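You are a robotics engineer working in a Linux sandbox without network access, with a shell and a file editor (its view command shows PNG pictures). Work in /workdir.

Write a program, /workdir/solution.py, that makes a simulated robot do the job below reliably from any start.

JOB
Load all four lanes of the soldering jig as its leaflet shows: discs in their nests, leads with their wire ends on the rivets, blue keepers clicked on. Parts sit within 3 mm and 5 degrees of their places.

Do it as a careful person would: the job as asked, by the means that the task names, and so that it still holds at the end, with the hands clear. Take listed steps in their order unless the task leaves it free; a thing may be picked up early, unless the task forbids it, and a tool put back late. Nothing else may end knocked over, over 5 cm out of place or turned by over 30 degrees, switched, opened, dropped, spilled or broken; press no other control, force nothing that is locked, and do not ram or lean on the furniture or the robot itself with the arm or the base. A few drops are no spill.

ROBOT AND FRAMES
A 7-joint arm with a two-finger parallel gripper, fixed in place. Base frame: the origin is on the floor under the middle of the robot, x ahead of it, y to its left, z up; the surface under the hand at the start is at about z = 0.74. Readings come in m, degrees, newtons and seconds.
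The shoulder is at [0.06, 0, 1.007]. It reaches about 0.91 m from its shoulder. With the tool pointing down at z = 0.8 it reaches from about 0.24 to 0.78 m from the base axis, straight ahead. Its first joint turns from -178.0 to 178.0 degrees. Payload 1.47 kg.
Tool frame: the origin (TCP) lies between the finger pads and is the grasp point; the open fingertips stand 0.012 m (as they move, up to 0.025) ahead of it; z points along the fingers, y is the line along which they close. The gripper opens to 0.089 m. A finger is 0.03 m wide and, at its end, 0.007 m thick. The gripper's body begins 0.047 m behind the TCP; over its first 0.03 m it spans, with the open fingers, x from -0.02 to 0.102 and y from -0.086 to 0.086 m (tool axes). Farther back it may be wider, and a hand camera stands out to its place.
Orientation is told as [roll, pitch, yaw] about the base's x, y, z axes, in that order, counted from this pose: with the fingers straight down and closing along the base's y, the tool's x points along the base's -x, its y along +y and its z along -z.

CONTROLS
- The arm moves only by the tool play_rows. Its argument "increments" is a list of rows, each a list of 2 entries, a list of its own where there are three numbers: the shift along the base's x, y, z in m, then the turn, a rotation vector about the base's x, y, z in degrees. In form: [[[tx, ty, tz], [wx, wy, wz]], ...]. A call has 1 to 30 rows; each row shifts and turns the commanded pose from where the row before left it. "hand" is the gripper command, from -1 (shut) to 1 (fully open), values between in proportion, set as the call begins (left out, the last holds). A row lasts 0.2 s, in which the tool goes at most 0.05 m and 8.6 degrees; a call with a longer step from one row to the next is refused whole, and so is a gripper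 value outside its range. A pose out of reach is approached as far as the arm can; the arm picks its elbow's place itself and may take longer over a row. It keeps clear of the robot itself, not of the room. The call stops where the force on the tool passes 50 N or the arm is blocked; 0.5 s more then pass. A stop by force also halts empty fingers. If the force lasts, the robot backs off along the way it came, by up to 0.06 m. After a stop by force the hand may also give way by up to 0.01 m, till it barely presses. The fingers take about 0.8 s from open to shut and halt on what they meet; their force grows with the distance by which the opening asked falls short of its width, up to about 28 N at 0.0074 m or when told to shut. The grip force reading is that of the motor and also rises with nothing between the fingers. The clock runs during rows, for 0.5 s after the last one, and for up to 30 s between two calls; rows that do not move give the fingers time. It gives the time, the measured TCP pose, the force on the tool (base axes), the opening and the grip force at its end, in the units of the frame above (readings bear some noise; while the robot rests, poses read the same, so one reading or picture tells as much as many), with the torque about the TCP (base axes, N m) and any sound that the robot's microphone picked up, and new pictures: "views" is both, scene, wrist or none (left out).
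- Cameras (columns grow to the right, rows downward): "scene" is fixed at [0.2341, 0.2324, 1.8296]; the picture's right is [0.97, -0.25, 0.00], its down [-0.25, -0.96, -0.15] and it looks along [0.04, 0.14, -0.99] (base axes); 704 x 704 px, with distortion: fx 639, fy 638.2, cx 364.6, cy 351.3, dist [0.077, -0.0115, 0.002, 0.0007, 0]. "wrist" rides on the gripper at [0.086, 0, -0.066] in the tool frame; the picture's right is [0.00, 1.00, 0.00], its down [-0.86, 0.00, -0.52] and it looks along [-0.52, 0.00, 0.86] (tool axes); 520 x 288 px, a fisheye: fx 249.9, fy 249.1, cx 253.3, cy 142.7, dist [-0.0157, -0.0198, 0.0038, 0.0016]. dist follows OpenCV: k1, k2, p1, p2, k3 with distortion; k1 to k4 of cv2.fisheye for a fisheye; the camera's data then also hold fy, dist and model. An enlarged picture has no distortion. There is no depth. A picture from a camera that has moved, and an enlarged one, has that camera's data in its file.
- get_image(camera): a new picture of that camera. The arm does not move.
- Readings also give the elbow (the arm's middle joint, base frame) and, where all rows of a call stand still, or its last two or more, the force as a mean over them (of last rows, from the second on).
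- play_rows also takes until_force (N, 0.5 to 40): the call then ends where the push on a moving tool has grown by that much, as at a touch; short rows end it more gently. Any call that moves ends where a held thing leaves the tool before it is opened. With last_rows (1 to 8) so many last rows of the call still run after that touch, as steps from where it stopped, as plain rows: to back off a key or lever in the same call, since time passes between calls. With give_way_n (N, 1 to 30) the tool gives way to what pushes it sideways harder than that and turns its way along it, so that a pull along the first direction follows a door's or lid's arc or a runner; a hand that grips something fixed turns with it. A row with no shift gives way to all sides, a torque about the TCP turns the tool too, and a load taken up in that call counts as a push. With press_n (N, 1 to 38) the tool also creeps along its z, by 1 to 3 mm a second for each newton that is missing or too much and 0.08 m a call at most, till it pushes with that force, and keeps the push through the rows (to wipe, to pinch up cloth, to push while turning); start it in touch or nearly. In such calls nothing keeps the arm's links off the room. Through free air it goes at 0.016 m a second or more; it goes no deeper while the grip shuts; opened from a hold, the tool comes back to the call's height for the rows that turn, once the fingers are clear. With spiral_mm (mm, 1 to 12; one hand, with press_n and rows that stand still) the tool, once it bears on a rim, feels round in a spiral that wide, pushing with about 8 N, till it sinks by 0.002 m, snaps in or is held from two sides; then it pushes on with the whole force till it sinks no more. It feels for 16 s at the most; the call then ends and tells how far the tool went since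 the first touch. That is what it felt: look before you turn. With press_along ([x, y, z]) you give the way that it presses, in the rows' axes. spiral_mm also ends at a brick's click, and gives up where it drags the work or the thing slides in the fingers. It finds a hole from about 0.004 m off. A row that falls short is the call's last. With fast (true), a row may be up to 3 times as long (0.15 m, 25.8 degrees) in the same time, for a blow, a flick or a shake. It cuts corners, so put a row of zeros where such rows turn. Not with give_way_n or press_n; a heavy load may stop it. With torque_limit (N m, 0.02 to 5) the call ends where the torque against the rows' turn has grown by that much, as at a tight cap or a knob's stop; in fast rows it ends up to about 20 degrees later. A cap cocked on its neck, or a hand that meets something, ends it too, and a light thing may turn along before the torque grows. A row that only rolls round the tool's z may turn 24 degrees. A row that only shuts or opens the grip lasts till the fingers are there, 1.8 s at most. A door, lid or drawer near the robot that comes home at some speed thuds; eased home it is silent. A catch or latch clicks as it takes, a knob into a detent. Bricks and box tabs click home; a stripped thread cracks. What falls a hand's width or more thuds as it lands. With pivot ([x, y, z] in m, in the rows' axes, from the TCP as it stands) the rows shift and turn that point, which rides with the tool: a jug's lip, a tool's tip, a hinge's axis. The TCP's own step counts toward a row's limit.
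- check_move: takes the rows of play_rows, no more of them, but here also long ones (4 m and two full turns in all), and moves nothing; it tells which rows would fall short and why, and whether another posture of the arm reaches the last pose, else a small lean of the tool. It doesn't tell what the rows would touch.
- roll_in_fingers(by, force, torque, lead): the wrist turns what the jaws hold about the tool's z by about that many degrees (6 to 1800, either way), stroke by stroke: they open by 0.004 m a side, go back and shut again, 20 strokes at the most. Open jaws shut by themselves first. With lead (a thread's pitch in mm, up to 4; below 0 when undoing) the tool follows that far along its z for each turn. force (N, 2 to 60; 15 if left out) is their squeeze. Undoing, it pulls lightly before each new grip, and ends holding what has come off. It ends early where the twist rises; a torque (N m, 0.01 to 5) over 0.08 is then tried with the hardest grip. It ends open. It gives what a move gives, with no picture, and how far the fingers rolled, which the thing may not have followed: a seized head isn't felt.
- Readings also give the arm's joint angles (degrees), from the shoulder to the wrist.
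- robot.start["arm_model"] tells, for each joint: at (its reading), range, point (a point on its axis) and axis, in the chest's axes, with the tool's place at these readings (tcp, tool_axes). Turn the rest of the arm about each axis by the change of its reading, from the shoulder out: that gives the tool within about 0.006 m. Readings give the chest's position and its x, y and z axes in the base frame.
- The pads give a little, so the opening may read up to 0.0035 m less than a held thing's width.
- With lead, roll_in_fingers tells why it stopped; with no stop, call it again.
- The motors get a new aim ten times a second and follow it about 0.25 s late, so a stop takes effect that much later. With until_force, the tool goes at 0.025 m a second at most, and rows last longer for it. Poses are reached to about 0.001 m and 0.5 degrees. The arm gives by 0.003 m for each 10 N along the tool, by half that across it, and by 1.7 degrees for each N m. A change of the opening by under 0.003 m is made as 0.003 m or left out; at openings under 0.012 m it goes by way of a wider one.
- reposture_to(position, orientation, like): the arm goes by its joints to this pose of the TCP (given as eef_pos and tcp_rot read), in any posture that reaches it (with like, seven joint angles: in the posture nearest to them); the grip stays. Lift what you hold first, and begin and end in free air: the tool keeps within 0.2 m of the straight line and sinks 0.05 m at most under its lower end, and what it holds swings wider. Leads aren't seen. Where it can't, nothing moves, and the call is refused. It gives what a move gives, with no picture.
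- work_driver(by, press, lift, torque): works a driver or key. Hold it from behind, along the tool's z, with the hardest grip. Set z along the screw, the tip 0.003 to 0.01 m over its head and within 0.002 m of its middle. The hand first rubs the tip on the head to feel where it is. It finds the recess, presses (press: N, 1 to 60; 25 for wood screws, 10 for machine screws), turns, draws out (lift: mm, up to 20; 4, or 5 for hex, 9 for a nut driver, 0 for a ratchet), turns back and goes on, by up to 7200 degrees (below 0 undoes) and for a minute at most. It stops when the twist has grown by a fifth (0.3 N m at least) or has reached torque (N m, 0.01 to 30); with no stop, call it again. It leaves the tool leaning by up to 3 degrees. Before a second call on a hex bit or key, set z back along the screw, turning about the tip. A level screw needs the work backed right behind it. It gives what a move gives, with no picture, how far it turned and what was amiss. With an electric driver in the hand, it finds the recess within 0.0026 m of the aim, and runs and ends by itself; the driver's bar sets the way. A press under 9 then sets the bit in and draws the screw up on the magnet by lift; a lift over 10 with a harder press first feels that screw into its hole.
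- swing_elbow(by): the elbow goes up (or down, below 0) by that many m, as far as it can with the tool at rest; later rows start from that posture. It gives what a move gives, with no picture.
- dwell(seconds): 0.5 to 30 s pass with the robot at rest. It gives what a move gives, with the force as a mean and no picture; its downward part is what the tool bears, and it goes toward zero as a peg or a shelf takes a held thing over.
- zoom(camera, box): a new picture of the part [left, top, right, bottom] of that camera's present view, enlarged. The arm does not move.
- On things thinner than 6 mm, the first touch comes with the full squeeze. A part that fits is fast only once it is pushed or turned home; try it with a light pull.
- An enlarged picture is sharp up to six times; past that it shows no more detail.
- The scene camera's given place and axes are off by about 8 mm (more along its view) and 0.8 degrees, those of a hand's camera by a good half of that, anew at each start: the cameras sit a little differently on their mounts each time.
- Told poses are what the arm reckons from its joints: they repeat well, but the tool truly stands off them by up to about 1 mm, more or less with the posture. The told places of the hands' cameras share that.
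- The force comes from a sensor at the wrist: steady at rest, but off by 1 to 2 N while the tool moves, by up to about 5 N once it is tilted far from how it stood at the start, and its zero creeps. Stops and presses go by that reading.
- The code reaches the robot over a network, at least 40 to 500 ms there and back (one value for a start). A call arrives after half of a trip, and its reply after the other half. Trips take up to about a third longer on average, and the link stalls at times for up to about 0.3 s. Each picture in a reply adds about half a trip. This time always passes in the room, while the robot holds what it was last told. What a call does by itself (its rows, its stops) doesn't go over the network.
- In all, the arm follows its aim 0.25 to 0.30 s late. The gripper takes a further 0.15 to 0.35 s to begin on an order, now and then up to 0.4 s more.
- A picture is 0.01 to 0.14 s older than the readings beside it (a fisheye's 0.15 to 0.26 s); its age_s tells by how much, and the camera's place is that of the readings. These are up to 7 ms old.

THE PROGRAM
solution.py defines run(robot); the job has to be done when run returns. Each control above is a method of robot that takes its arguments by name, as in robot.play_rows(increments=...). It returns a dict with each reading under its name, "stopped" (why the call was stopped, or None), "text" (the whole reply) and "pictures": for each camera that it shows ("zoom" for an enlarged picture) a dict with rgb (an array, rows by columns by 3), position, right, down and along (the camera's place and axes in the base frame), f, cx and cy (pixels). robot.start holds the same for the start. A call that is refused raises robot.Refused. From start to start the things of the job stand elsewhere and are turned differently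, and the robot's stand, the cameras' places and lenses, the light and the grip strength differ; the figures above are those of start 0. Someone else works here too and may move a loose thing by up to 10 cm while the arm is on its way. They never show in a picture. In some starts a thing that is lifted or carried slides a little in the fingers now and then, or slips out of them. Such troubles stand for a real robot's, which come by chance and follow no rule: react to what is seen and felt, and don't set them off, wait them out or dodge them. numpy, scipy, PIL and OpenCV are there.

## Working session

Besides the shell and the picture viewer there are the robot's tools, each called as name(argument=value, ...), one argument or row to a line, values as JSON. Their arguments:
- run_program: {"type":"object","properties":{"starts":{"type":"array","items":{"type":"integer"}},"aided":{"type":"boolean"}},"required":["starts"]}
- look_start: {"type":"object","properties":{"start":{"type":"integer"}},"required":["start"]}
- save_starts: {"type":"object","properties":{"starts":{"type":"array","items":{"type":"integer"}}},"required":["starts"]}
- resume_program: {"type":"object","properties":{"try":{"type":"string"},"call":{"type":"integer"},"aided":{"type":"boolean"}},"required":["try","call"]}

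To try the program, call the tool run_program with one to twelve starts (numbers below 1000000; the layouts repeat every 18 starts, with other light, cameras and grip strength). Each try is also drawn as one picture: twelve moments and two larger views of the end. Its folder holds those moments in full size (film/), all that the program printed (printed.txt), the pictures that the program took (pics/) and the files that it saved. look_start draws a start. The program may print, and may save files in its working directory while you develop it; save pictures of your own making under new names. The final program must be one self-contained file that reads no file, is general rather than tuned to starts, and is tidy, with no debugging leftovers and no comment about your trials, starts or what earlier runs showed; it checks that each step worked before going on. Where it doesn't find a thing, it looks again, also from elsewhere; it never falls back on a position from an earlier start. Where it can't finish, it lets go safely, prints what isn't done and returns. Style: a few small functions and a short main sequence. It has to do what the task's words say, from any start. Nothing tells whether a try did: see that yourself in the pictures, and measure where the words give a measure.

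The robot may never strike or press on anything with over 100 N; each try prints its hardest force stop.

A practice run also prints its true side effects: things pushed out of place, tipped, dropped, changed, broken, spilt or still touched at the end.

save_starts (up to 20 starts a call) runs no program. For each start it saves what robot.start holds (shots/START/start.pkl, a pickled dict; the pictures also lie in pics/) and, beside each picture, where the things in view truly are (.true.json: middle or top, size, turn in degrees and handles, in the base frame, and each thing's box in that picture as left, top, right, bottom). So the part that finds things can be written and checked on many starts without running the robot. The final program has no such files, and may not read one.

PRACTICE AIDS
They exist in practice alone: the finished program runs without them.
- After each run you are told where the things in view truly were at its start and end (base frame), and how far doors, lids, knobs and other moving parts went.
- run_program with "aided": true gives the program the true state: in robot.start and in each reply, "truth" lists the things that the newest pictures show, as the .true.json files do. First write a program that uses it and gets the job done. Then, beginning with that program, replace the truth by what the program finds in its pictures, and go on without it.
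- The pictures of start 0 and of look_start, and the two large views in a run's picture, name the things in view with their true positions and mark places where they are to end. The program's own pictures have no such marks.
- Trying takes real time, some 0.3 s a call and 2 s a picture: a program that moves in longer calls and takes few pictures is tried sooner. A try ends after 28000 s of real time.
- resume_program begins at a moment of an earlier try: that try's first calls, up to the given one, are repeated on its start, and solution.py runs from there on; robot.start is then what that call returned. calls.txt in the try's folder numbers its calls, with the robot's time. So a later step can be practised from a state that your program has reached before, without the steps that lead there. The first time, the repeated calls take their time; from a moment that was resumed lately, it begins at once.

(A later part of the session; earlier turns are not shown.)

```bash
cd /workdir; cat src/4_*.py src/5_*.py
```

```text
# ---------------------------------------------------------------- the arm

DOWN = turn("x", 180)  # the tool pointing down, its camera towards +x
FULL_OPENING = 89


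class Chain:
    """The arm's joints."""

    def __init__(self, start):
        model = start["arm_model"]
        chest = frame(np.transpose(start["chest axes"]), 1000 * np.array(start["chest position"]))
        self.zero, self.limits = np.array(model["at"]), np.array(model["range"], float)
        self.limits[[3, 4, 6]] = (42, 176), (-90, 90), (-165, 165)
        self.points = place(chest, 1000 * np.array(model["point"]))
        self.axes = unit(model["axis"] @ chest[:3, :3].T)
        axes = Rotation.from_matrix(np.transpose(model["tool_axes"])).as_matrix()
        self.tool = chest @ frame(axes, 1000 * np.array(model["tcp"]))
        self.foot = shift(*self.points[0, :2])

    def forward(self, joints):
        """The tool's pose, and how it shifts and turns with each degree of each joint."""
        spins = Rotation.from_rotvec(self.axes * (joints - self.zero)[:, None], degrees=True).as_matrix()
        links = np.array(list(accumulate((frame(s, p - s @ p) for s, p in zip(spins, self.points)), np.matmul)))
        tool, axes = links[-1] @ self.tool, np.einsum("jab,jb->ja", links[:, :3, :3], self.axes)
        levers = tool[:3, 3] - place(links, self.points[:, None])[:, 0]
        return tool, np.c_[np.radians(np.cross(axes, levers)), axes].T

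    def solve(self, pose, joints=None, slack=0):
        """Joint angles for a pose, near the given ones or else comfortable with the elbow up; None if there are none."""
        limits = self.limits + (slack, -slack)
        azimuth, *_, twist = self.polar(pose)
        weights, free = np.repeat([1, 5], 3), joints is not None
        forearm = place(pose, (0, 0, -300)) - self.points[1]
        if not free and forearm[2] < 50 and norm(forearm[:2]) < 260:
            return None
        joints = joints if free else np.array([azimuth, 15, 0, 85, 0, 60, -twist])
        for _ in range(25):
            tool, slopes = self.forward(joints)
            miss = weights * np.r_[(pose - tool)[:3, 3], turn_vector(pose @ inv(tool))]
            if norm(miss) < 0.5:
                return joints if free or abs(joints[2]) < 30 - slack else None
            slopes = weights[:, None] * slopes * (joints[:, None] != limits).all(1)
            step = slopes.T @ np.linalg.solve(slopes @ slopes.T + 0.02 * np.eye(6), miss)
            joints = joints + step * min(1, 25 / abs(step).max())
            joints = joints if free else np.clip(joints, *limits.T)
        return None

    def sweep(self, first, last):
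        """The tool's poses as the joints go evenly from the first angles to the last."""
        return [self.forward(joints)[0] for joints in np.linspace(first, last, int(norm(last - first) / 7) + 2)[1:]]

    def polar(self, pose):
        """A pose as azimuth, radius, height, two angles of lean, and twist about the tool's axis."""
        position = pose[:3, 3] - self.foot[:3, 3]
        turned = turn("z", -bearing(position)) @ pose @ DOWN
        lean = -upright_turn(turned[:3, 2])
        twist = bearing((screw(-lean) @ turned)[:3, 0])
        return np.array([bearing(position), norm(position[:2]), position[2], *lean[:2], twist])

    def unpolar(self, values):
        azimuth, radius, height, *lean, twist = values
        return self.foot @ turn("z", azimuth) @ screw((*lean, 0), (radius, 0, height)) @ turn("z", twist) @ DOWN


class Arm:
    """The robot with its gripper and wrist camera; `load` is the part in the fingers, and `hold` its pose there."""

    def __init__(self, robot):
        self.robot, self.reading, self.chain = robot, robot.start, Chain(robot.start)
        self.aim, self.load, self.hold = self.pose, None, None
        self.lens = robot.start["pictures"]["wrist"]
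        self.mount = self.told_mount = inv(self.pose) @ camera_pose(self.lens)

    @property
    def pose(self):
        axes = Rotation.from_euler("xyz", self.reading["tcp_rot"], degrees=True).as_matrix()
        return frame(axes, 1000 * np.array(self.reading["eef_pos"])) @ turn("y", 180)

    @property
    def opening(self):
        return 1000 * self.reading["width"]

    def arrived(self, aim, reading, feeling=False):
        """Take in the reply to a move; tells whether the tool got to its aim. Only a move that feels may be stopped."""
        self.reading = reading
        there = not reading["stopped"] and max(apart(aim, self.pose)) < 3.5
        self.aim = between(aim, self.pose, 0.5) if there else self.pose
        if self.load and self.opening < 5:
            lost, self.load = self.load, None
            raise Trouble(f"the {lost.kind.name} slipped out of the fingers")
        if reading["stopped"] and not feeling:
            raise Trouble(f"the arm was stopped ({reading['stopped']})")
        return there

    def follow(self, poses, step=45, **options):
        """Go straight from pose to pose, `step` at most in a row; a repeated pose is a short rest."""
        way = []
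        for start, end in zip([self.aim, *poses], poses):
            count = int(max(np.divide(apart(start, end), (step, 8)))) + 1
            way += [between(start, end, (k + 1) / count) for k in range(count)]
        feeling = "until_force" in options or "press_n" in options
        for stretch in (way[first:first + 30] for first in range(0, len(way), 30)):
            rows = [[((end - start)[:3, 3] / 1000).tolist(), turn_vector(end @ inv(start)).tolist()]
                    for start, end in zip([self.aim, *stretch], stretch)]
            if not self.arrived(stretch[-1], self.robot.play_rows(increments=rows, **options), feeling):
                return False
        return True

    def go(self, poses, step=45):
        if not self.follow(poses, step):
            raise Trouble("the arm fell short of its aim")

    def wait(self, count=1, **options):
        self.follow([self.aim] * count, **options)

    def grip(self, opening):
        self.wait(hand=float(np.clip(2 * opening / FULL_OPENING - 1, -1, 1)))

    def reposture(self, pose):
        """Go by the joints to a pose, in a comfortable posture; tells whether the tool got there."""
        angles = Rotation.from_matrix((pose @ turn("y", 180))[:3, :3]).as_euler("xyz", degrees=True)
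        try:
            reading = self.robot.reposture_to(position=(pose[:3, 3] / 1000).tolist(), orientation=angles.tolist(),
                                              like=self.chain.solve(pose).tolist())
        except self.robot.Refused:
            return False
        return self.arrived(pose, reading)

    def facing(self, target, axes, distance, below=0):
        """The pose with these axes in which the camera sees the target so far away, so many degrees below its axis."""
        sight = place(self.mount @ turn("x", -below), (0, 0, distance))
        return shift(*target) @ axes @ shift(*-sight)

    def zoom(self, left, top, side):
        picture = self.robot.zoom(camera="wrist", box=[left, top, left + side, top + side])["pictures"]["zoom"]
        return View(picture, camera_pose(picture) @ inv(self.told_mount), self.mount, self.opening)

    def look(self, points):
        """An enlarged picture that takes in the points, as far as the camera can."""
        local, size = place(inv(self.pose @ self.mount), points), np.array(self.lens["rgb"].shape[1::-1])
        angles = np.arctan2(norm(local[:, :2], axis=1), local[:, 2])[:, None]
        pixels = np.clip(self.lens["f"] * angles * unit(local[:, :2]) + (self.lens["cx"], self.lens["cy"]), 0, size)
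        side = int(np.clip(np.ptp(pixels, axis=0).max(), 90, size[1]))
        corner = np.clip((pixels.min(0) + pixels.max(0) - side) / 2, 0, size - side)
        return self.zoom(*corner.astype(int).tolist(), side)

    def body(self):
        """Points all over the hand and what it holds, in the tool's frame."""
        held = [place(self.hold, self.load.kind.shape.cloud[::4])] if self.load else []
        return np.vstack([HAND.cloud, fingers(round(self.opening)).cloud, *held])

    def route(self, goal, terrain, gently=False):
        """A free way up, across and down to the goal, as legs of poses: a low one, or else one drawn in or higher."""
        links, body, ends = self.chain, self.body(), (self.aim, goal)

        def altitude(pose):
            return place(pose, body)[:, 2].min() - terrain.table

        def raised(pose, height):
            return shift(z=max(height - altitude(pose), 0)) @ pose

        if links.solve(goal) is None:
            return None
        for height, radius in product((64, 85, 115, 150, 210, 320), (2000, 560, 490, 420)):
            polars = [links.polar(raised(pose, height)) for pose in ends]
            high = [raised(pose, min(height, 100) if polar[1] > radius else height) for pose, polar in zip(ends, polars)]
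            corners = [links.unpolar([a, radius, *rest]) for a, r, *rest in polars if r > radius] + high[1:]
            joints = [links.solve(high[0], np.array(self.reading["joint angles"])), *map(links.solve, corners)]
            if all(angles is not None for angles in joints):
                legs = [links.sweep(a, b)[:-1] + [corner] for a, b, corner in zip(joints, joints[1:], corners)]
                legs = [[raised(pose, 64) for pose in leg] for leg in legs] if gently else legs
                if all(altitude(pose) > 54 and terrain.gap(place(pose, body)) > 2 for leg in legs for pose in leg):
                    return [high[:1], *legs]
        return None

    def travel(self, goal, terrain, gently=False):
        """Go to the goal by the joints, which keeps the posture comfortable, or gently by rows where they get there."""
        legs = self.route(goal, terrain, gently)
        if not legs:
            raise Trouble("there is no free way for the arm")
        if gently:
            if not self.follow(legs[0] + sum(legs, []) + legs[-1][-1:] + [goal] * 3):
                self.travel(goal, terrain)
            return
        if max(apart(self.aim, legs[0][0])) > 1:
            self.follow(legs[0])
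        for leg in legs[1:]:
            if not self.reposture(leg[-1]):
                self.go(leg)
        self.go([goal] * 3)


# ---------------------------------------------------------------- the kinds of part

FIT_FOR_LANES = 2.1  # dearer grasps serve only to move a part aside
ROLL = 24  # how far an upturned lead is rolled to bring it back over


@dataclass(eq=False)
class Grasp:
    pose: np.ndarray  # of the tool, in the part's frame
    width: float
    cost: float


@dataclass(eq=False)
class Kind:
    name: str
    shape: Shape
    template: tuple  # the arguments with which the chart finds it
    heart: tuple  # the point that the template marks
    focus: tuple  # the point to look at from close by
    clear: float  # a likeness that other things do not reach
    usual: tuple  # how far its pose may be off the template's, and the ways it usually lies
    tumbled: list  # more such pairs, for after a fall
    slide: tuple  # how far it may have slid in the fingers
    steady: tuple  # how far it may seem to be off in the fingers if it has not slid
    stances: list  # the ways it can be set down, the best first
    tipping: float  # let go at this tilt off a stance, it falls into that stance
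    seats: list  # its poses in a lane
    tolerance: float  # how far off its seat it may seem to be
    askew: tuple  # how far it may seem to be turned there, about its three axes
    leeway: tuple  # from where to where its seat is felt for, along and across the lane
    catch: float  # from how far off the seat takes it in
    grasps: list


@dataclass(eq=False)
class Part:
    kind: Kind
    pose: np.ndarray
    lane: float = None  # set once it is known to sit there
    tries: int = 0

    @property
    def points(self):
        return place(self.pose, self.kind.shape.cloud)

    def matches(self, other):
        return self.kind is other.kind and norm(place(self.pose - other.pose, self.kind.heart)) < 12


def grasps(pinch, width, depths, leans=(0,), rolls=(0,), offset=0, cost=0, sides=(0, 180)):
    """Grasps that close along the pinch's y axis and lean towards its x axis, with the camera on either side.

    The fingertips reach past the pinch by one of the depths; the first of each choice is the best.
    """
    return [Grasp(pinch @ turn("y", -lean) @ turn("x", roll) @ DOWN @ shift(-offset, 0, depth - fingertip(width))
                  @ turn("z", side), width,
                  cost + min(abs(lean - leans[0]) / 20 + abs(roll) / 5, 3) + side / 150 + (depths[0] - depth) / 4)
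            for depth, lean, roll, side in product(depths, leans, rolls, sides)]


def all_round(shape, pinch, width, depths, step, offsets):
    """Grasps from any side of the pinch's y axis, in which the fingers meet no wider piece of the part."""
    def shuts(grasp):
        x, y, z = place(inv(grasp.pose), shape.cloud).T
        return not ((abs(x) < 16) & (abs(y) > width / 2 + 0.6) & (z < fingertip(width) + 1)).any()

    return [grasp for lean, offset in product(range(0, 360, step), offsets)
            for grasp in grasps(pinch, width, depths, [lean], offset=offset, cost=3 + abs(offset) / 20) if shuts(grasp)]


def turns(axis, step, stop=360):
    return [turn(axis, angle) for angle in range(0, stop, step)]


def any_way_up(stances):
    """Searches for a small part that has fallen: a wide one in its stances, and one in all the postures there are."""
    ups = [turn("z", 137.5 * k)[:3, 0] * np.sqrt(1 - z * z) + (0, 0, z) for k, z in enumerate(np.linspace(1, -1, 40))]
    return [((2, 2, 7, 5, 5, 8), [heading @ stance for heading, stance in product(turns("z", 20), stances)]),
            ((9, 9, 9, 2, 2, 6), [heading @ screw(upright_turn(up)) for heading, up in product(turns("z", 30), ups)])]


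def disc_kind():
    shape, bar, rim = disc_shape(), shift(18.4, 0, 19.3), shift(z=5)
    holds = all_round(shape, rim, 25.6, [3, 2], 8, spread_out(12, 4)) + all_round(shape, bar, 28, [2.5], 15, (0, 11, -11))
    for heading in turns("z", 20, 180)[1:]:
        holds += all_round(shape, rim @ heading, 25.6, [2.5], 20, (0, 11, -11))
    for offset, cost in ((-3, 0), (9, 2.2)):
        holds += grasps(bar, 28, [4.5], [27 + lean for lean in spread_out(180, 13)], spread_out(22, 11), offset, cost)
    stances = [np.eye(4), turn("y", -154.6)]
    return Kind("disc", shape, template=(disc_score, 45, 16), heart=(0, 0, 4), focus=(6, 0, 8), clear=0.5,
                usual=((2, 2, 7, 2.5, 2.5, 8), turns("z", 20)), tumbled=any_way_up(stances),
                slide=(2, 4, 1, 1.5, 0.7, 1.5), steady=(0, 0, 1, 1, 1, 1),
                stances=stances, tipping=72, seats=[shift(85, 0, 22)],
                tolerance=2.2, askew=(4, 4, 4), leeway=((-3.2, -2.5), (1.8, 2.5)), catch=1.5, grasps=holds)


def lead_kind():
    holds = grasps(shift(-24), 23.5, [4.5, 3], [0], spread_out(28, 14), cost=2.5)
    for x in (80, 65, 95, 50, 110, 125, 35, 140, 160, 25, 195):
        cost = abs(x - 78) / 40
        holds += grasps(shift(x), 9.2, [4.5, 3], [0], spread_out(180, 14), cost=cost)
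        for end, roll in product((0, 180), spread_out(180, 14)):
            pinch = shift(x) @ turn("x", roll) @ turn("z", end)
            holds += grasps(pinch, 9.2, [3.5, 2], [15, 28], offset=-11, cost=cost + 1.5 + min(abs(roll) / 5, 3))
    for end in (0, 180):
        holds += grasps(shift(-24) @ turn("z", end), 23.5, [3.5, 2], [15, 28], spread_out(14, 14), -11, 4)
    tumbles = [end @ turn("y", pitch) @ roll for end, pitch, roll in product(turns("z", 180), (-7, 0, 7), turns("x", 30))]
    return Kind("lead", lead_shape(), template=(lead_score, 2, 7, 200), heart=(105, 0, 0), focus=(40, 0, 0), clear=0.36,
                usual=((0, 4, 0.8, 7, 2, 12), [np.eye(4)]), tumbled=[((10, 3, 1, 6, 2, 9), tumbles)],
                slide=(0, 2, 0.4, 0, 0.5, 0.4), steady=(0, 0, 1, 0, 1, 0),
                stances=[turn("y", 1.5) @ roll for roll in turns("x", 180)], tipping=60, seats=[shift(-185, 0, 30)],
                tolerance=2.5, askew=(15, 2, 2), leeway=((-5, 0), (5, 0)), catch=0.9, grasps=holds)


def keeper_kind():
    shape, lying, holds = keeper_shape(), turn("y", 90), []
    for end in turns("z", 180):
        holds += grasps(shift(z=16) @ end, 15.8, [4.5], [0, 15, 28], offset=7, sides=[0])
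        for offset, cost in ((-12, 0), (-14, 0.4)):
            holds += grasps(shift(z=15) @ end @ lying @ turn("z", 180), 15.8, [5.3, 4], offset=offset, cost=cost)
    for pinch, width, depths in ((shift(z=15), 15.8, [4.5]), (shift(z=4.5), 35.8, [2.5, 0]),
                                 (shift(z=10) @ turn("z", 90), 13.8, [3, -3]),
                                 (shift(z=10.4) @ turn("x", 90), 20.8, [2.5, -1])):
        holds += all_round(shape, pinch, width, depths, 15, spread_out(12, 6))
    usual = [heading @ inv(lying) for heading in turns("z", 20)] + turns("z", 20, 180)
    stances = [np.eye(4), lying, inv(lying), *(turn("x", angle) for angle in (180, 130, -130))]
    return Kind("keeper", shape, template=(keeper_score, 360, 6), heart=(0, 0, 8), focus=(0, 0, 8), clear=0.34,
                usual=((2, 2, 7, 2.5, 2.5, 8), usual), tumbled=any_way_up(stances),
                slide=(1, 3, 1, 1.5, 0.7, 1.5), steady=(0, 0, 1, 1, 1, 1),
                stances=stances, tipping=28, seats=[shift(z=35) @ end for end in turns("z", 180)],
                tolerance=3.5, askew=(4, 4, 4), leeway=((-1.5, -1.5), (1.5, 1.5)), catch=1.4, grasps=holds)


KINDS = DISC, LEAD, KEEPER = disc_kind(), lead_kind(), keeper_kind()


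def lowered(kind, pose, height):
    """The pose raised or lowered until the part touches this height."""
    return shift(z=height - place(pose, kind.shape.corners)[:, 2].min()) @ pose


def righted(kind, pose, stance):
    """The pose turned about the part's heart into a stance."""
    heart = shift(*place(pose, kind.heart))
    return heart @ screw(upright_turn(pose[:3, :3] @ stance[2, :3])) @ inv(heart) @ pose


def colour(views, points):
    """The mean brightness, redness and blueness that the views show at the points."""
    colours = [sample(view.colour, view.project(points)[None])[0, view.shows(points)] for view in views]
    return np.vstack([np.zeros(3), *colours]).mean(0)


def locate(kind, views, spot, table, expected=None):
    """The likeliest pose of a part near an upright frame, and its likeness; one that is expected may lie any way up."""
    def merit(candidate):
        return likeness(kind.shape, views, candidate)

    def sought(near, doubt, postures):
        return fit(kind.shape, views, near, doubt, np.array(postures) @ shift(*np.negative(kind.heart)), table - 1)

    pose = sought(spot, *kind.usual)
    if expected is not None:
        pose = max(refine(kind.shape, views, expected, kind.usual[0]), pose, key=merit)
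        for share, tumbled in product((1, 0, 1), kind.tumbled):
            if merit(pose) < 0.68:
                other = sought(between(spot, level(pose, kind.heart), share), *tumbled)
                pose = other if merit(other) > merit(pose) + 0.05 else pose
    flat = lowered(kind, righted(kind, pose, max(kind.stances, key=lambda stance: stance[2] @ pose[2])), table)
    flat = shift(z=PLATE_TOP if (pose - flat)[2, 3] > PLATE_TOP / 2 else 0) @ flat
    if abs(place(flat - pose, kind.shape.corners)).max() < 5:
        pose = refine(kind.shape, views, flat, (0, 0, 3, 2, 2, 0), (1.5, 1, 0.7))
    if kind is LEAD:
        red = np.vstack([np.linspace(a, b, 8) for wire in RED_WIRE for a, b in zip(wire, wire[1:])])
        pose = max(pose, pose @ turn("x", 180), key=lambda side: colour(views, place(side, red))[1] + 0.02 * side[2, 2])
    if kind is KEEPER and colour(views, place(pose, kind.shape.cloud[::8])) @ (0, -1, 1) < 0.15:
        return pose, 0
    return pose, merit(pose)
```

```bash
cd /workdir; cat src/6_*.py
```

```text
# ---------------------------------------------------------------- what is on the table

TABLE_HEIGHT = 740
CLUTTER_HEIGHT = 60
# The points of the jig's frame over which the table is surveyed; the later ones serve when something is missing.
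STATIONS = ((-10, 170, 0), (-80, -90, 0), (50, -60, 0), (-130, 130, 0), (-140, -190, 0), (20, 290, 0))


class Bench:
    """The jig, the other fixtures by their shapes, the parts, and the lie of the ground between them."""

    def __init__(self, jig, foot):
        self.jig, self.parts = jig, []
        self.phantoms, self.misses = [], []  # parts that a close look did not find; tool poses at which a grasp failed
        self.fixtures = {JIG: jig, COLUMN: foot @ shift(z=jig[2, 3])}
        self.ground = np.zeros((Chart.SIZE * Chart.CELL,) * 2, np.float32)

    def move_jig(self, pose):
        """Note that the jig has been pushed along the table, with what sits in it."""
        jig = shift(z=self.jig[2, 3] - pose[2, 3]) @ level(pose)
        self.parts = [Part(part.kind, jig @ inv(self.jig) @ part.pose, part.lane) for part in self.parts if part.lane]
        self.jig = self.fixtures[JIG] = jig

    def things(self, but=None):
        return [(part.kind.shape, part.pose) for part in self.parts if part is not but]

    def terrain(self, margin=4, but=None):
        return Terrain(self.jig, self.ground, [*self.fixtures.items(), *self.things(but)], margin)

    def relief(self, things, margin):
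        return Terrain(self.jig, 0 * self.ground, things, margin)

    def loose(self, kind=None):
        return [part for part in self.parts if part.lane is None and kind in (None, part.kind)]

    def empty_lanes(self, kind):
        return [lane for lane in LANES if not any(part.kind is kind and part.lane == lane for part in self.parts)]

    def next_kind(self):
        return next((kind for kind in KINDS if self.empty_lanes(kind)), None)

    def lacks(self, kind):
        return len(self.loose(kind)) < len(self.empty_lanes(kind))

    def add(self, part):
        """Take in a part, unless it is known already; what it covers is no clutter."""
        if not any(map(part.matches, self.parts)):
            self.parts.append(part)
            self.ground[(self.relief([(part.kind.shape, part.pose)], 10).heights > 0) & (self.ground > 0)] = 0


class Terrain:
    """The heights of the ground and of (shape, pose) pairs on it, widened by a margin, in cells of one millimetre."""

    def __init__(self, jig, ground, things, margin):
        self.jig, self.table, self.heights = jig, jig[2, 3], ground.copy()
        for shape, pose in things:
            points = place(pose, shape.cloud)
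            np.maximum.at(self.heights, self.cells(points), np.float32(points[:, 2] - self.table))
        self.heights = cv2.erode(cv2.dilate(self.heights, np.ones((2 * margin + 5,) * 2)), np.ones((5, 5)))

    def cells(self, points):
        cells = np.round(place(inv(self.jig), points)[:, 1::-1]).astype(int) + len(self.heights) // 2
        return tuple(np.clip(cells, 0, len(self.heights) - 1).T)

    def under(self, points):
        return self.heights[self.cells(points)]

    def gap(self, points):
        return (points[:, 2] - self.table - self.under(points)).min()


def station(arm, jig, point):
    """A reachable pose from which the camera overlooks the table around a point of the jig's frame."""
    for lean, distance in ((28, 520), (22, 500), (38, 520), (14, 470), (50, 520)):
        pose = arm.facing(place(jig, point), frame(jig[:3, :3], 0) @ turn("y", -lean) @ DOWN, distance, -9)
        if arm.chain.solve(pose) is not None:
            return pose
    raise Trouble("the arm cannot overlook the table")


def panorama(arm):
    return [arm.zoom(left, 0, 200) for left in (63, 243)]


def spot_jig(views, origin):
    """The jig's pose, if the views show it on the table around a frame."""
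    for spot in Chart(views, origin @ shift(z=PLATE_TOP)).find(jig_score, 3):
        jig = fit(JIG, views, spot @ shift(z=-PLATE_TOP), (0.5, 0.5, 1, 3, 3, 9))
        if likeness(JIG, views, jig) > 0.27:
            return jig
    return None


def find_jig(arm):
    """Look for the jig from above, first where the scene camera points; gives its rough pose and a view of it."""
    scene = camera_pose(arm.robot.start["pictures"]["scene"])
    azimuth, radius = arm.chain.polar(scene @ shift(z=(TABLE_HEIGHT - scene[2, 3]) / scene[2, 2]))[:2]
    arm.go([shift(z=max(TABLE_HEIGHT + 340 - arm.aim[2, 3], 0)) @ arm.aim])
    for swing, radius in [(0, max(radius, 400)), *product(spread_out(120, 30), (420, 580))]:
        guess = arm.chain.unpolar([np.clip(azimuth + swing, -160, 160), radius, TABLE_HEIGHT, 0, 0, 0]) @ DOWN
        arm.reposture(station(arm, guess, (0, 0, 0)))
        arm.grip(FULL_OPENING)
        views = panorama(arm)
        if (jig := spot_jig(views, guess)) is not None:
            return jig, views[0]
    raise Trouble("the jig was not found")


def reconcile(told_mount, jig, sightings):
    """The camera's mount and the level jig that best agree with (tool pose, jig pose seen by the camera) pairs."""
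    marks = box((-200, 80), (-80, 80), (20,))

    def poses(values):
        return told_mount @ screw(values[:3], values[3:6]), level(jig) @ screw((0, 0, values[6]), values[7:])

    def misses(values):
        mount, pose = poses(values)
        return np.r_[np.ravel([place(tool @ mount @ seen - pose, marks) for tool, seen in sightings]),
                     values[:3] / 0.6, values[3:6] / 10]

    return poses(least_squares(misses, np.zeros(10), loss="soft_l1").x)


def calibrate(arm, jig, view):
    """Work out how the camera truly sits on the hand by seeing the jig from several sides; gives the bench."""
    sightings = [(view.tool, inv(view.camera) @ jig)]
    outward = bearing((jig - arm.chain.foot)[:3, 3])
    for twist, lean in ((75, 25), (0, 0), (-75, 25), (-40, 0), (40, 25), (90, 0), (-90, 0)):
        pose = arm.facing(place(jig, (-70, 0, 0)), turn("z", outward + twist) @ turn("y", -lean) @ DOWN, 290, -8)
        terrain = Bench(level(jig), arm.chain.foot).terrain()
        if arm.route(pose, terrain):
            arm.travel(pose, terrain)
            view = arm.zoom(109, 0, 288)
            seen = fit(JIG, [view], level(jig), (0.5, 0.5, 0.6, 5, 5, 6))
            if likeness(JIG, [view], seen) > 0.25:
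                sightings.append((view.tool, inv(view.camera) @ seen))
                arm.mount, jig = reconcile(arm.told_mount, jig, sightings)
        if len(sightings) == 4:
            return Bench(jig, arm.chain.foot)
    raise Trouble("the jig could not be measured")


def gather(bench, chart, views, kind):
    """Add the parts of a kind that the views show clearly, in the chart or in the seats; gives the doubtful ones."""
    seats = [bench.jig @ shift(y=lane) @ kind.seats[0] @ shift(*kind.heart) for lane in bench.empty_lanes(kind)]
    doubtful = {}
    for spot in chart.find(*kind.template) + seats:
        if bench.lacks(kind):
            pose, merit = locate(kind, views, spot, bench.jig[2, 3])
            part = Part(kind, pose)
            part.tries = sum(map(part.matches, bench.phantoms))
            merit -= part.tries / 10
            if merit > kind.clear and not part.tries:
                bench.add(part)
                chart.erase(kind.shape, pose)
            elif merit > 0.15 and not any(map(part.matches, [*bench.parts, *doubtful])):
                doubtful[part] = apart(pose, bench.jig)[0] / 2000 - merit
    return sorted(doubtful, key=doubtful.get)[:3]


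def take_stock(bench, views):
    """Add to the bench what the views of the table show, the newest first; gives the parts that are doubtful."""
    origin = bench.jig @ shift(z=PLATE_TOP)
    for spot in Chart(views, origin).find(leaflet_score, 3):
        bench.fixtures[LEAFLET] = spot @ shift(z=-PLATE_TOP)
    leaflet = [fixture for fixture in bench.fixtures.items() if fixture[0] is LEAFLET]
    chart = Chart(views, origin, leaflet)
    chart.erase(JIG, bench.jig, ("other", "brown"))
    for spot in chart.find(rest_score, 3):
        bench.fixtures[REST] = fit(REST, views[:4], spot @ shift(z=-PLATE_TOP), (0, 0, 1, 3, 3, 0))
        chart.erase(REST, bench.fixtures[REST], ("other",))
    for part in bench.parts:
        chart.erase(part.kind.shape, part.pose)
    doubtful = [part for kind in (LEAD, KEEPER, DISC) for part in gather(bench, chart, views[:4], kind)]
    clutter = cv2.morphologyEx(chart.layers["other"], cv2.MORPH_OPEN, np.ones((9, 9)))
    brink = 1 - cv2.erode(np.float32(chart.top), np.ones((25, 25)))
    brink *= bench.relief(leaflet, 30).heights[::Chart.CELL, ::Chart.CELL] == 0
    bench.ground = np.kron(np.where(clutter, CLUTTER_HEIGHT, -brink / 2), np.ones((Chart.CELL,) * 2, np.float32))
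    return doubtful


def overlook(arm, bench, point):
    """Views of the table from one of the stations, set right by the jig that they show."""
    arm.travel(station(arm, bench.jig, point), bench.terrain())
    views = panorama(arm)
    seen = refine(JIG, views, bench.jig, (0.15, 0.15, 0.3, 2, 2, 1))
    if likeness(JIG, views, seen) < 0.2:
        if (seen := spot_jig(views, bench.jig)) is None:
            return views
        bench.move_jig(seen)
    for view in views:
        view.camera = bench.jig @ inv(seen) @ view.camera
    return views


def surroundings(shape, poses, margin):
    return np.vstack([place(pose, shape.corners) + side for pose in poses for side in box(*[(-margin, margin)] * 3)])


def viewpoints(arm, terrain, part, grasp):
    """Pairs of poses from which to see a part in depth, the first with the hand turned as for the grasp if it can be."""
    target = place(part.pose, part.kind.focus)
    stands = [turn("z", bearing(target - arm.chain.foot[:3, 3]) + twist) @ turn("y", -lean) @ DOWN
              for twist, lean in ((0, 31), (70, 10), (-70, 10), (0, 55), (0, -10))]
    for axes in [frame((part.pose @ grasp.pose)[:3, :3], 0), *stands] if grasp else stands:
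        poses = (arm.facing(target, axes, distance, -5) @ shift(y=side)
                 for distance, side in product((175, 240), np.roll((0, 65, -65), part.tries)))
        pair = list(islice((pose for pose in poses
                            if terrain.gap(place(pose, arm.body())) > 20 and arm.route(pose, terrain)), 2))
        if len(pair) == 2:
            yield pair


def examine(arm, bench, part, grasp=None):
    """Measure a part from close by, from more sides if it is hard to see; gives the views."""
    terrain, views, merit = bench.terrain(), [], 0
    for pair in islice(viewpoints(arm, terrain, part, grasp), 2):
        for stand in pair:
            arm.travel(stand, terrain)
            views.append(arm.look(surroundings(part.kind.shape, [part.pose], 12)))
            views[-1].covers += bench.things(but=part)
        part.pose, merit = locate(part.kind, views, level(part.pose, part.kind.heart), bench.jig[2, 3], part.pose)
        if not 0.2 < merit < 0.52:
            break
    if merit < part.kind.clear:
        bench.phantoms.append(part)
        bench.parts = [other for other in bench.parts if other is not part]
        raise Trouble(f"the {part.kind.name} is not where it seemed to be")
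    for view in views:
        view.covers.append((part.kind.shape, part.pose))
    return views


def review(bench, views):
    """Keep the parts that the views show where they were, and in their lanes those that have the rest under them."""
    bench.parts = [part for part in bench.parts
                   if likeness(part.kind.shape, views, part.pose) > (0.3 if part.lane else part.kind.clear)]
    for kind, part in product(KINDS, bench.parts):
        if part.lane in bench.empty_lanes(kind) and KINDS.index(kind) < KINDS.index(part.kind):
            part.lane = None


def survey(arm, bench):
    """See that the parts are where they were, and look for the others, from more places while some are missing."""
    arm.grip(FULL_OPENING)
    known, views = bench.loose(), overlook(arm, bench, STATIONS[0])
    for point in STATIONS[1:]:
        views = overlook(arm, bench, point) + views
        if point is STATIONS[1]:
            review(bench, views)
        doubtful, needed = take_stock(bench, views), (LEAD, bench.next_kind() or LEAD)
        for part in doubtful:
            if part.kind in needed and bench.lacks(part.kind):
                with suppress(Trouble):
                    examine(arm, bench, part)
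                    bench.add(part)
        if LEAFLET in bench.fixtures and not any(map(bench.lacks, needed)):
            break
    for part in bench.loose():
        part.tries = max(other.tries for other in [part, *known] if part.matches(other))
    if LEAFLET not in bench.fixtures:
        raise Trouble("the leaflet was not found")
```

```bash
cd /workdir; cat src/7_*.py
```

```text
# ---------------------------------------------------------------- choosing the next move

# How far the fingers open beyond a part's width, and how far they keep from other things: roomy, or else tight.
FITS = ((14, 4), (8, 1), (4, 0))
GRAZING = (4, -1)  # for a part that cannot be had otherwise


@dataclass
class Move:
    """A part to be brought to a goal, in a lane or else in a better place, and the pose in which it will settle."""
    part: Part
    grasp: Grasp
    opening: float
    goal: np.ndarray
    settled: np.ndarray
    lane: float = None
    way: list = None  # set if it is not lifted: the poses along which the fingertips draw it


@lru_cache(maxsize=None)
def hand_cloud(width, opening, points="cloud"):
    return np.vstack([getattr(shape, points) for shape in (HAND, fingers(round(width)), fingers(round(opening)))])


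class Planner:
    """Finds moves for one part, with a given play of the fingers and margin to other things."""

    def __init__(self, arm, bench, part, play, margin):
        self.chain, self.bench, self.part, self.kind, self.play = arm.chain, bench, part, part.kind, play
        self.terrain = bench.terrain(margin, but=part)

    def hand(self, pose, grasp, points="cloud"):
        return place(pose @ grasp.pose, hand_cloud(grasp.width, grasp.width and grasp.width + self.play, points))

    def clears(self, pose, grasp):
        return all(self.terrain.gap(self.hand(pose, grasp, points)) > 0.3 for points in ("corners", "cloud"))

    def allows(self, pose, grasp):
        """Whether the hand can come down on the part at this pose, and shut and open there."""
        tool = pose @ grasp.pose
        return (tool[2, 2] < -0.4 and self.clears(pose, grasp) and abs(self.chain.polar(tool)[3]) < 35
                and all(max(apart(tool, miss)) > 5 for miss in self.bench.misses)
                and all(self.chain.solve(shift(z=rise) @ tool, slack=3) is not None for rise in (0, 70)))

    def covered(self, pose):
        """Whether another part lies over the part at this pose."""
        points = place(pose, self.kind.shape.cloud)
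        over = self.bench.relief(self.bench.things(but=self.part), 0).under(points)
        return (over > points[:, 2] - self.terrain.table + 9).any()

    def cost(self, grasp):
        camera_inward = -unit(self.part.pose[:2, 3] - self.chain.foot[:2, 3]) @ (self.part.pose @ grasp.pose)[:2, 0]
        return grasp.cost + camera_inward / 12

    def handy(self):
        """Whether the part could go straight to a lane as it lies, were one free."""
        best = (grasp for grasp in self.kind.grasps if grasp.cost < 0.7 and grasp.pose[2, 2] < -0.4)
        return not self.covered(self.part.pose) and any(self.allows(self.part.pose, grasp) for grasp in best)

    def to_lane(self):
        part, jig = self.part, self.bench.jig
        lanes = sorted(self.bench.empty_lanes(self.kind), key=lambda y: -abs(y - (inv(jig) @ part.pose)[1, 3]))
        seats = [(lane, jig @ shift(y=lane) @ seat) for lane, seat in product(lanes, self.kind.seats)]
        taken = self.bench.relief([(other.kind.shape, other.pose) for other in self.bench.loose() if other is not part], 6)
        seats = [(lane, seat) for lane, seat in seats if not taken.under(place(seat, self.kind.shape.cloud)).any()]
        for grasp in sorted((grasp for grasp in self.kind.grasps if grasp.cost < FIT_FOR_LANES), key=self.cost):
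            if self.allows(part.pose, grasp):
                for lane, seat in sorted(seats, key=lambda item: abs(self.chain.polar(item[1] @ grasp.pose)[5]) > 90):
                    if self.allows(seat, grasp):
                        return Move(part, grasp, grasp.width + self.play, seat, seat, lane)

    def rolled_over(self, pose):
        """A stroke of the shut fingertips across the grommet of a lead that lies upside down on the bare table."""
        if self.kind is not LEAD or tilt(pose[:3, 2]) < 165 or pose[2, 3] > self.terrain.table + 12:
            return None
        for way, end in product((1, -1), (90, -90)):
            tool = level(pose) @ shift(3.5, -way * ROLL / 2, 10 + fingertip(0)) @ turn("z", end) @ DOWN
            stroke = Grasp(inv(pose) @ tool, 0, 0)
            poses = [shift(*level(pose)[:3, 1] * way * ROLL * share) @ pose for share in (0, 0.7, 1.4, 2)]
            swept = place(np.array(poses[:3]), LEAD.shape.cloud).reshape(-1, 3)
            if (self.terrain.under(swept).max() <= 0 <= self.floor.under(swept).min()
                    and all(self.allows(stage, stroke) for stage in poses)):
                return Move(self.part, stroke, 0, poses[3], poses[2] @ turn("x", 180), way=poses[3:])

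    def presses(self):
        """Ways to set the shut fingertips on top of the part; those that bear on more of it first."""
        points, middle, found = self.part.points, level(self.part.pose, self.kind.heart), []
        for x, y, heading, lean in product(spread_out(15, 5), spread_out(15, 5), turns("z", 20), (0, 20, 55)):
            tool = middle @ shift(x, y) @ heading @ turn("y", -lean) @ DOWN
            local = place(inv(tool), points)
            if len(depths := local[(abs(local[:, :2]) < (14, 6)).all(1), 2]) > 10:
                cost = norm((x, y)) + lean - (depths < depths.min() + 1).sum() / 3
                found.append(Grasp(inv(self.part.pose) @ tool @ shift(z=depths.min() - fingertip(0)), 0, cost))
        return found

    def pinches(self):
        """Ways to pinch the part from above, even by its corners, but not by a wedge; the firmest cost the least."""
        points, found = self.part.points, []
        for x, heading, rise in product(spread_out(21, 3), turns("z", 10), (2, 7, 14)):
            tip = shift(*points[:, :2].mean(0), points[:, 2].min() + rise) @ heading @ shift(x) @ DOWN
            local = place(inv(tip), points)
            firm, met = (local[(abs(local[:, 0]) < half) & (local[:, 2] < -sunk), 1] for half, sunk in ((11, 2), (15.5, 0)))
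            if len(firm) > 30 and np.ptp(firm) > (width := np.ptp(met)) - 2 > 4:
                tool = tip @ shift(0, met.min() + width / 2, -fingertip(width))
                flat = min((met < met.min() + 1).sum(), (met > met.max() - 1).sum())
                found.append(Grasp(inv(self.part.pose) @ tool, width, abs(x) / 2 + rise - flat / 3))
        return found

    @cached_property
    def room(self):
        """For each cell of the terrain, how far it is from whatever stands higher than the part's underside."""
        heights, bottom = self.terrain.heights, self.part.points[:, 2].min() - self.terrain.table
        return cv2.distanceTransform(np.uint8((heights >= 0) & (heights < bottom + 4)), cv2.DIST_L2, 5).clip(0, 40)

    def roominess(self, pose):
        """The mean room around the part at this pose, less an amount for being far out."""
        points = place(pose, self.kind.shape.cloud)
        return self.room[self.terrain.cells(points)].mean() - max(norm(points.mean(0)[:2] - self.chain.foot[:2, 3]) - 720, 0)

    def ways_out(self, touch, steps):
        """Ever longer ways along which the part gains room, in (x, y, twist) steps that twist it wherever they can."""
        way = [self.part.pose]
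        for _ in range(20):
            pivot = shift(*place(way[-1], self.kind.shape.middle))
            nearby = [(shift(x, y) @ pivot @ turn("z", angle) @ inv(pivot) @ way[-1], abs(angle) / 8)
                      for x, y, angle in [(0, 0, 0), *steps]]
            nearby.sort(key=lambda step: -self.roominess(step[0]) - step[1])
            way = way + [next((pose for pose, _ in nearby if self.allows(pose, touch)), way[-1])]
            if np.allclose(way[-1], way[-2]):
                return
            yield Move(self.part, touch, touch.width + self.play, way[-1], way[-1], way=way[1:])

    def slides(self, touches):
        """Moves in which the part is slid and twisted by the best of these touches."""
        touches = (touch for touch in sorted(touches, key=lambda touch: touch.cost) if self.allows(self.part.pose, touch))
        for touch, twist in product(islice(touches, 6), (0, 6, -6)):
            yield from self.ways_out(touch, list(product((0, 2.5, -2.5), (0, 2.5, -2.5), {0, twist})))

    def rakes(self):
        """Moves in which the slanting ends of the shut fingers bear on the part's upper edge and draw it straight on."""
        for heading, twist, side in product(turns("z", 12), (0, 180, 90, -90), (0, 5, -5)):
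            axes = level(self.part.pose, self.kind.shape.middle) @ heading @ shift(y=side) @ turn("y", -20) @ DOWN
            local, (long, wide) = place(inv(axes), self.part.points), (7, 15) if twist % 180 else (15, 7)
            x, _, z = local[np.where(abs(local[:, 1]) < wide, local[:, 2], np.inf).argmin()]
            tool = axes @ shift(x + long - 5, 0, z - fingertip(0)) @ turn("z", twist)
            if self.allows(self.part.pose, touch := Grasp(inv(self.part.pose) @ tool, 0, abs(side))):
                yield from islice(self.ways_out(touch, [(*5 * unit(axes[:2, 2]), 0)]), 1, 8, 2)

    def dragged(self):
        """A move that draws a hemmed-in part, without lifting it, to where it can be grasped or has more room."""
        steep = [grasp for grasp in self.kind.grasps if (self.part.pose @ grasp.pose)[2, 2] < -0.93]

        def promise(move):
            free = sum(self.clears(move.goal, grasp) for grasp in steep)
            free = 0 if free and self.covered(move.goal) else min(free, 12)
            return free + self.roominess(move.goal) / 10 + (3 if move.grasp.width else -move.grasp.cost / 6)

        moves = [*self.slides(self.pinches()), *self.rakes()] or self.slides(self.presses())
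        return max(moves, key=promise, default=None)

    @cached_property
    def floor(self):
        return self.bench.terrain(14, but=self.part)

    @cached_property
    def spots(self):
        """Upright frames on the bare table, each turned away from the arm's foot; the best first."""
        spots = np.array([self.chain.foot @ turn("z", azimuth) @ shift(radius, 0, self.floor.table)
                          for azimuth, radius in product(range(-165, 166, 2), range(400, 680, 20))])
        points = spots[:, :3, 3]
        costs = (norm(points - self.part.pose[:3, 3], axis=1) / 2 + RANDOM.uniform(0, 30, len(spots))
                 + abs(norm(points[:, :2] - self.chain.foot[:2, 3], axis=1) - 540))
        return spots[[k for k in costs.argsort() if not self.floor.under(points[[k]])]]

    def free_places(self, pose):
        """The places on the bare table for a pose that is given in the frame of a spot."""
        poses, cloud = self.spots @ pose, self.kind.shape.cloud
        points = place(poses, cloud[::len(cloud) // 150])
        return poses[~self.floor.under(points.reshape(-1, 3)).reshape(len(poses), -1).any(1)]

    def releases(self, start, stance, grasps):
        """(grasp, pose) pairs for letting go the part, taken at a start, so that it falls into a stance; the best first."""
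        slant, found = upright_turn(stance[:3, :3] @ start[2, :3]), []
        grasps = [grasp for grasp in grasps if (start @ grasp.pose)[2, 2] < -0.4]
        for angle in {min(norm(slant), self.kind.tipping * share) for share in (0, 0.8, 1)}:
            pose = lowered(self.kind, screw(angle * unit(slant)) @ stance @ shift(*np.negative(self.kind.heart)), 0)
            for grasp in grasps:
                if (pose @ grasp.pose)[2, 2] < -0.4 and (lift := 0.5 - self.hand(pose, grasp, "corners")[:, 2].min()) < 7:
                    found.append((self.cost(grasp) + angle / 90 + max(lift, 0) / 2, grasp, shift(z=max(lift, 0)) @ pose))
        return [entry[1:] for entry in sorted(found, key=lambda entry: entry[0])]

    def onward(self, stance):
        """The best grasps with which the part can go on from a stance on the table: to a lane, or else upright."""
        start, upright = lowered(self.kind, stance, 0), self.kind.stances[0]
        grasps = [grasp for grasp in self.kind.grasps if self.hand(start, grasp, "corners")[:, 2].min() > 0.3]
        if stance is upright:
            return [grasp for grasp in grasps if grasp.cost < 0.7]
        return list(dict.fromkeys(grasp for grasp, _ in self.releases(start, upright, grasps)))[:12]

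    def swings(self, grasp, goal):
        """Whether the part would be tipped on end on its way to a goal; that is put up with only for a tight fit."""
        ends = [self.chain.solve(pose @ grasp.pose, slack=3) for pose in (self.part.pose, goal)]
        points = place(np.array(self.chain.sweep(*ends)) @ inv(grasp.pose), self.kind.shape.corners)
        return self.play > FITS[-1][0] and np.ptp(points[..., 2], axis=1).max() > 80

    def aside(self, grasps):
        """A move to a free place from which the part can go on, in the best stance that can be managed."""
        takes = lru_cache(maxsize=None)(lambda grasp: self.allows(self.part.pose, grasp))
        for stance in self.kind.stances:
            onward = self.onward(stance)
            for grasp, released in islice((p for p in self.releases(self.part.pose, stance, grasps) if takes(p[0])), 5):
                def awkwardness(heading):
                    *_, sideways, inward, twist = self.chain.polar(self.spots[0] @ heading @ released @ grasp.pose)
                    return abs(sideways) + max(inward, 0) + abs(twist) / 20

                for heading in sorted(turns("z", 15), key=awkwardness):
                    for goal in self.free_places(heading @ released)[:20]:
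                        after = lowered(self.kind, righted(self.kind, goal, stance), self.floor.table)
                        if self.allows(goal, grasp) and not self.swings(grasp, goal) and (
                                self.rolled_over(after) or any(self.allows(after, again) for again in onward)
                                or not onward and self.kind is not LEAD):
                            return Move(self.part, grasp, grasp.width + self.play, goal, after)

    def bettered(self):
        return self.rolled_over(self.part.pose) or self.aside(self.kind.grasps)


def ranking(arm, bench, kind):
    """The order in which to better the parts' places: those at empty seats, the ill-lying ones, their neighbours."""
    def near(things, margin):
        relief = bench.relief(things, margin)
        return [part for part in bench.loose() if relief.under(part.points).any()]

    blocking = near([(kind.shape, bench.jig @ shift(y=lane) @ kind.seats[0]) for lane in bench.empty_lanes(kind)], 20)
    awkward = [part for part in bench.loose(kind) if not Planner(arm, bench, part, *FITS[-1]).handy()]
    neighbours = near([(part.kind.shape, part.pose) for part in blocking + awkward], 30)
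    return {part: rank for rank, parts in ((4, bench.loose(kind)), (2, neighbours), (1, awkward), (0, blocking))
            for part in parts}


def plan(arm, bench, kind, parts):
    """The next move towards filling the lanes with this kind: straight there, or else by way of a better place."""
    options = [(-100, part, sizes, Planner.to_lane) for part, sizes in product(parts, FITS) if part.kind is kind]
    for part, rank in ranking(arm, bench, kind).items():
        if part in parts and part.tries < 12:
            options += [(rank, part, sizes, Planner.bettered) for sizes in FITS]
            options += [(rank + 2.2, part, GRAZING, Planner.bettered), (rank + 2.5, part, (7, 0), Planner.dragged)]
    options.sort(key=lambda option: (option[0] + option[1].tries // 3, -option[2][0], option[1].tries))
    for _, part, sizes, find in options:
        planner = Planner(arm, bench, part, *sizes)
        if (find is Planner.dragged or part.tries > 3 or not planner.covered(part.pose)) and (move := find(planner)):
            return move
```

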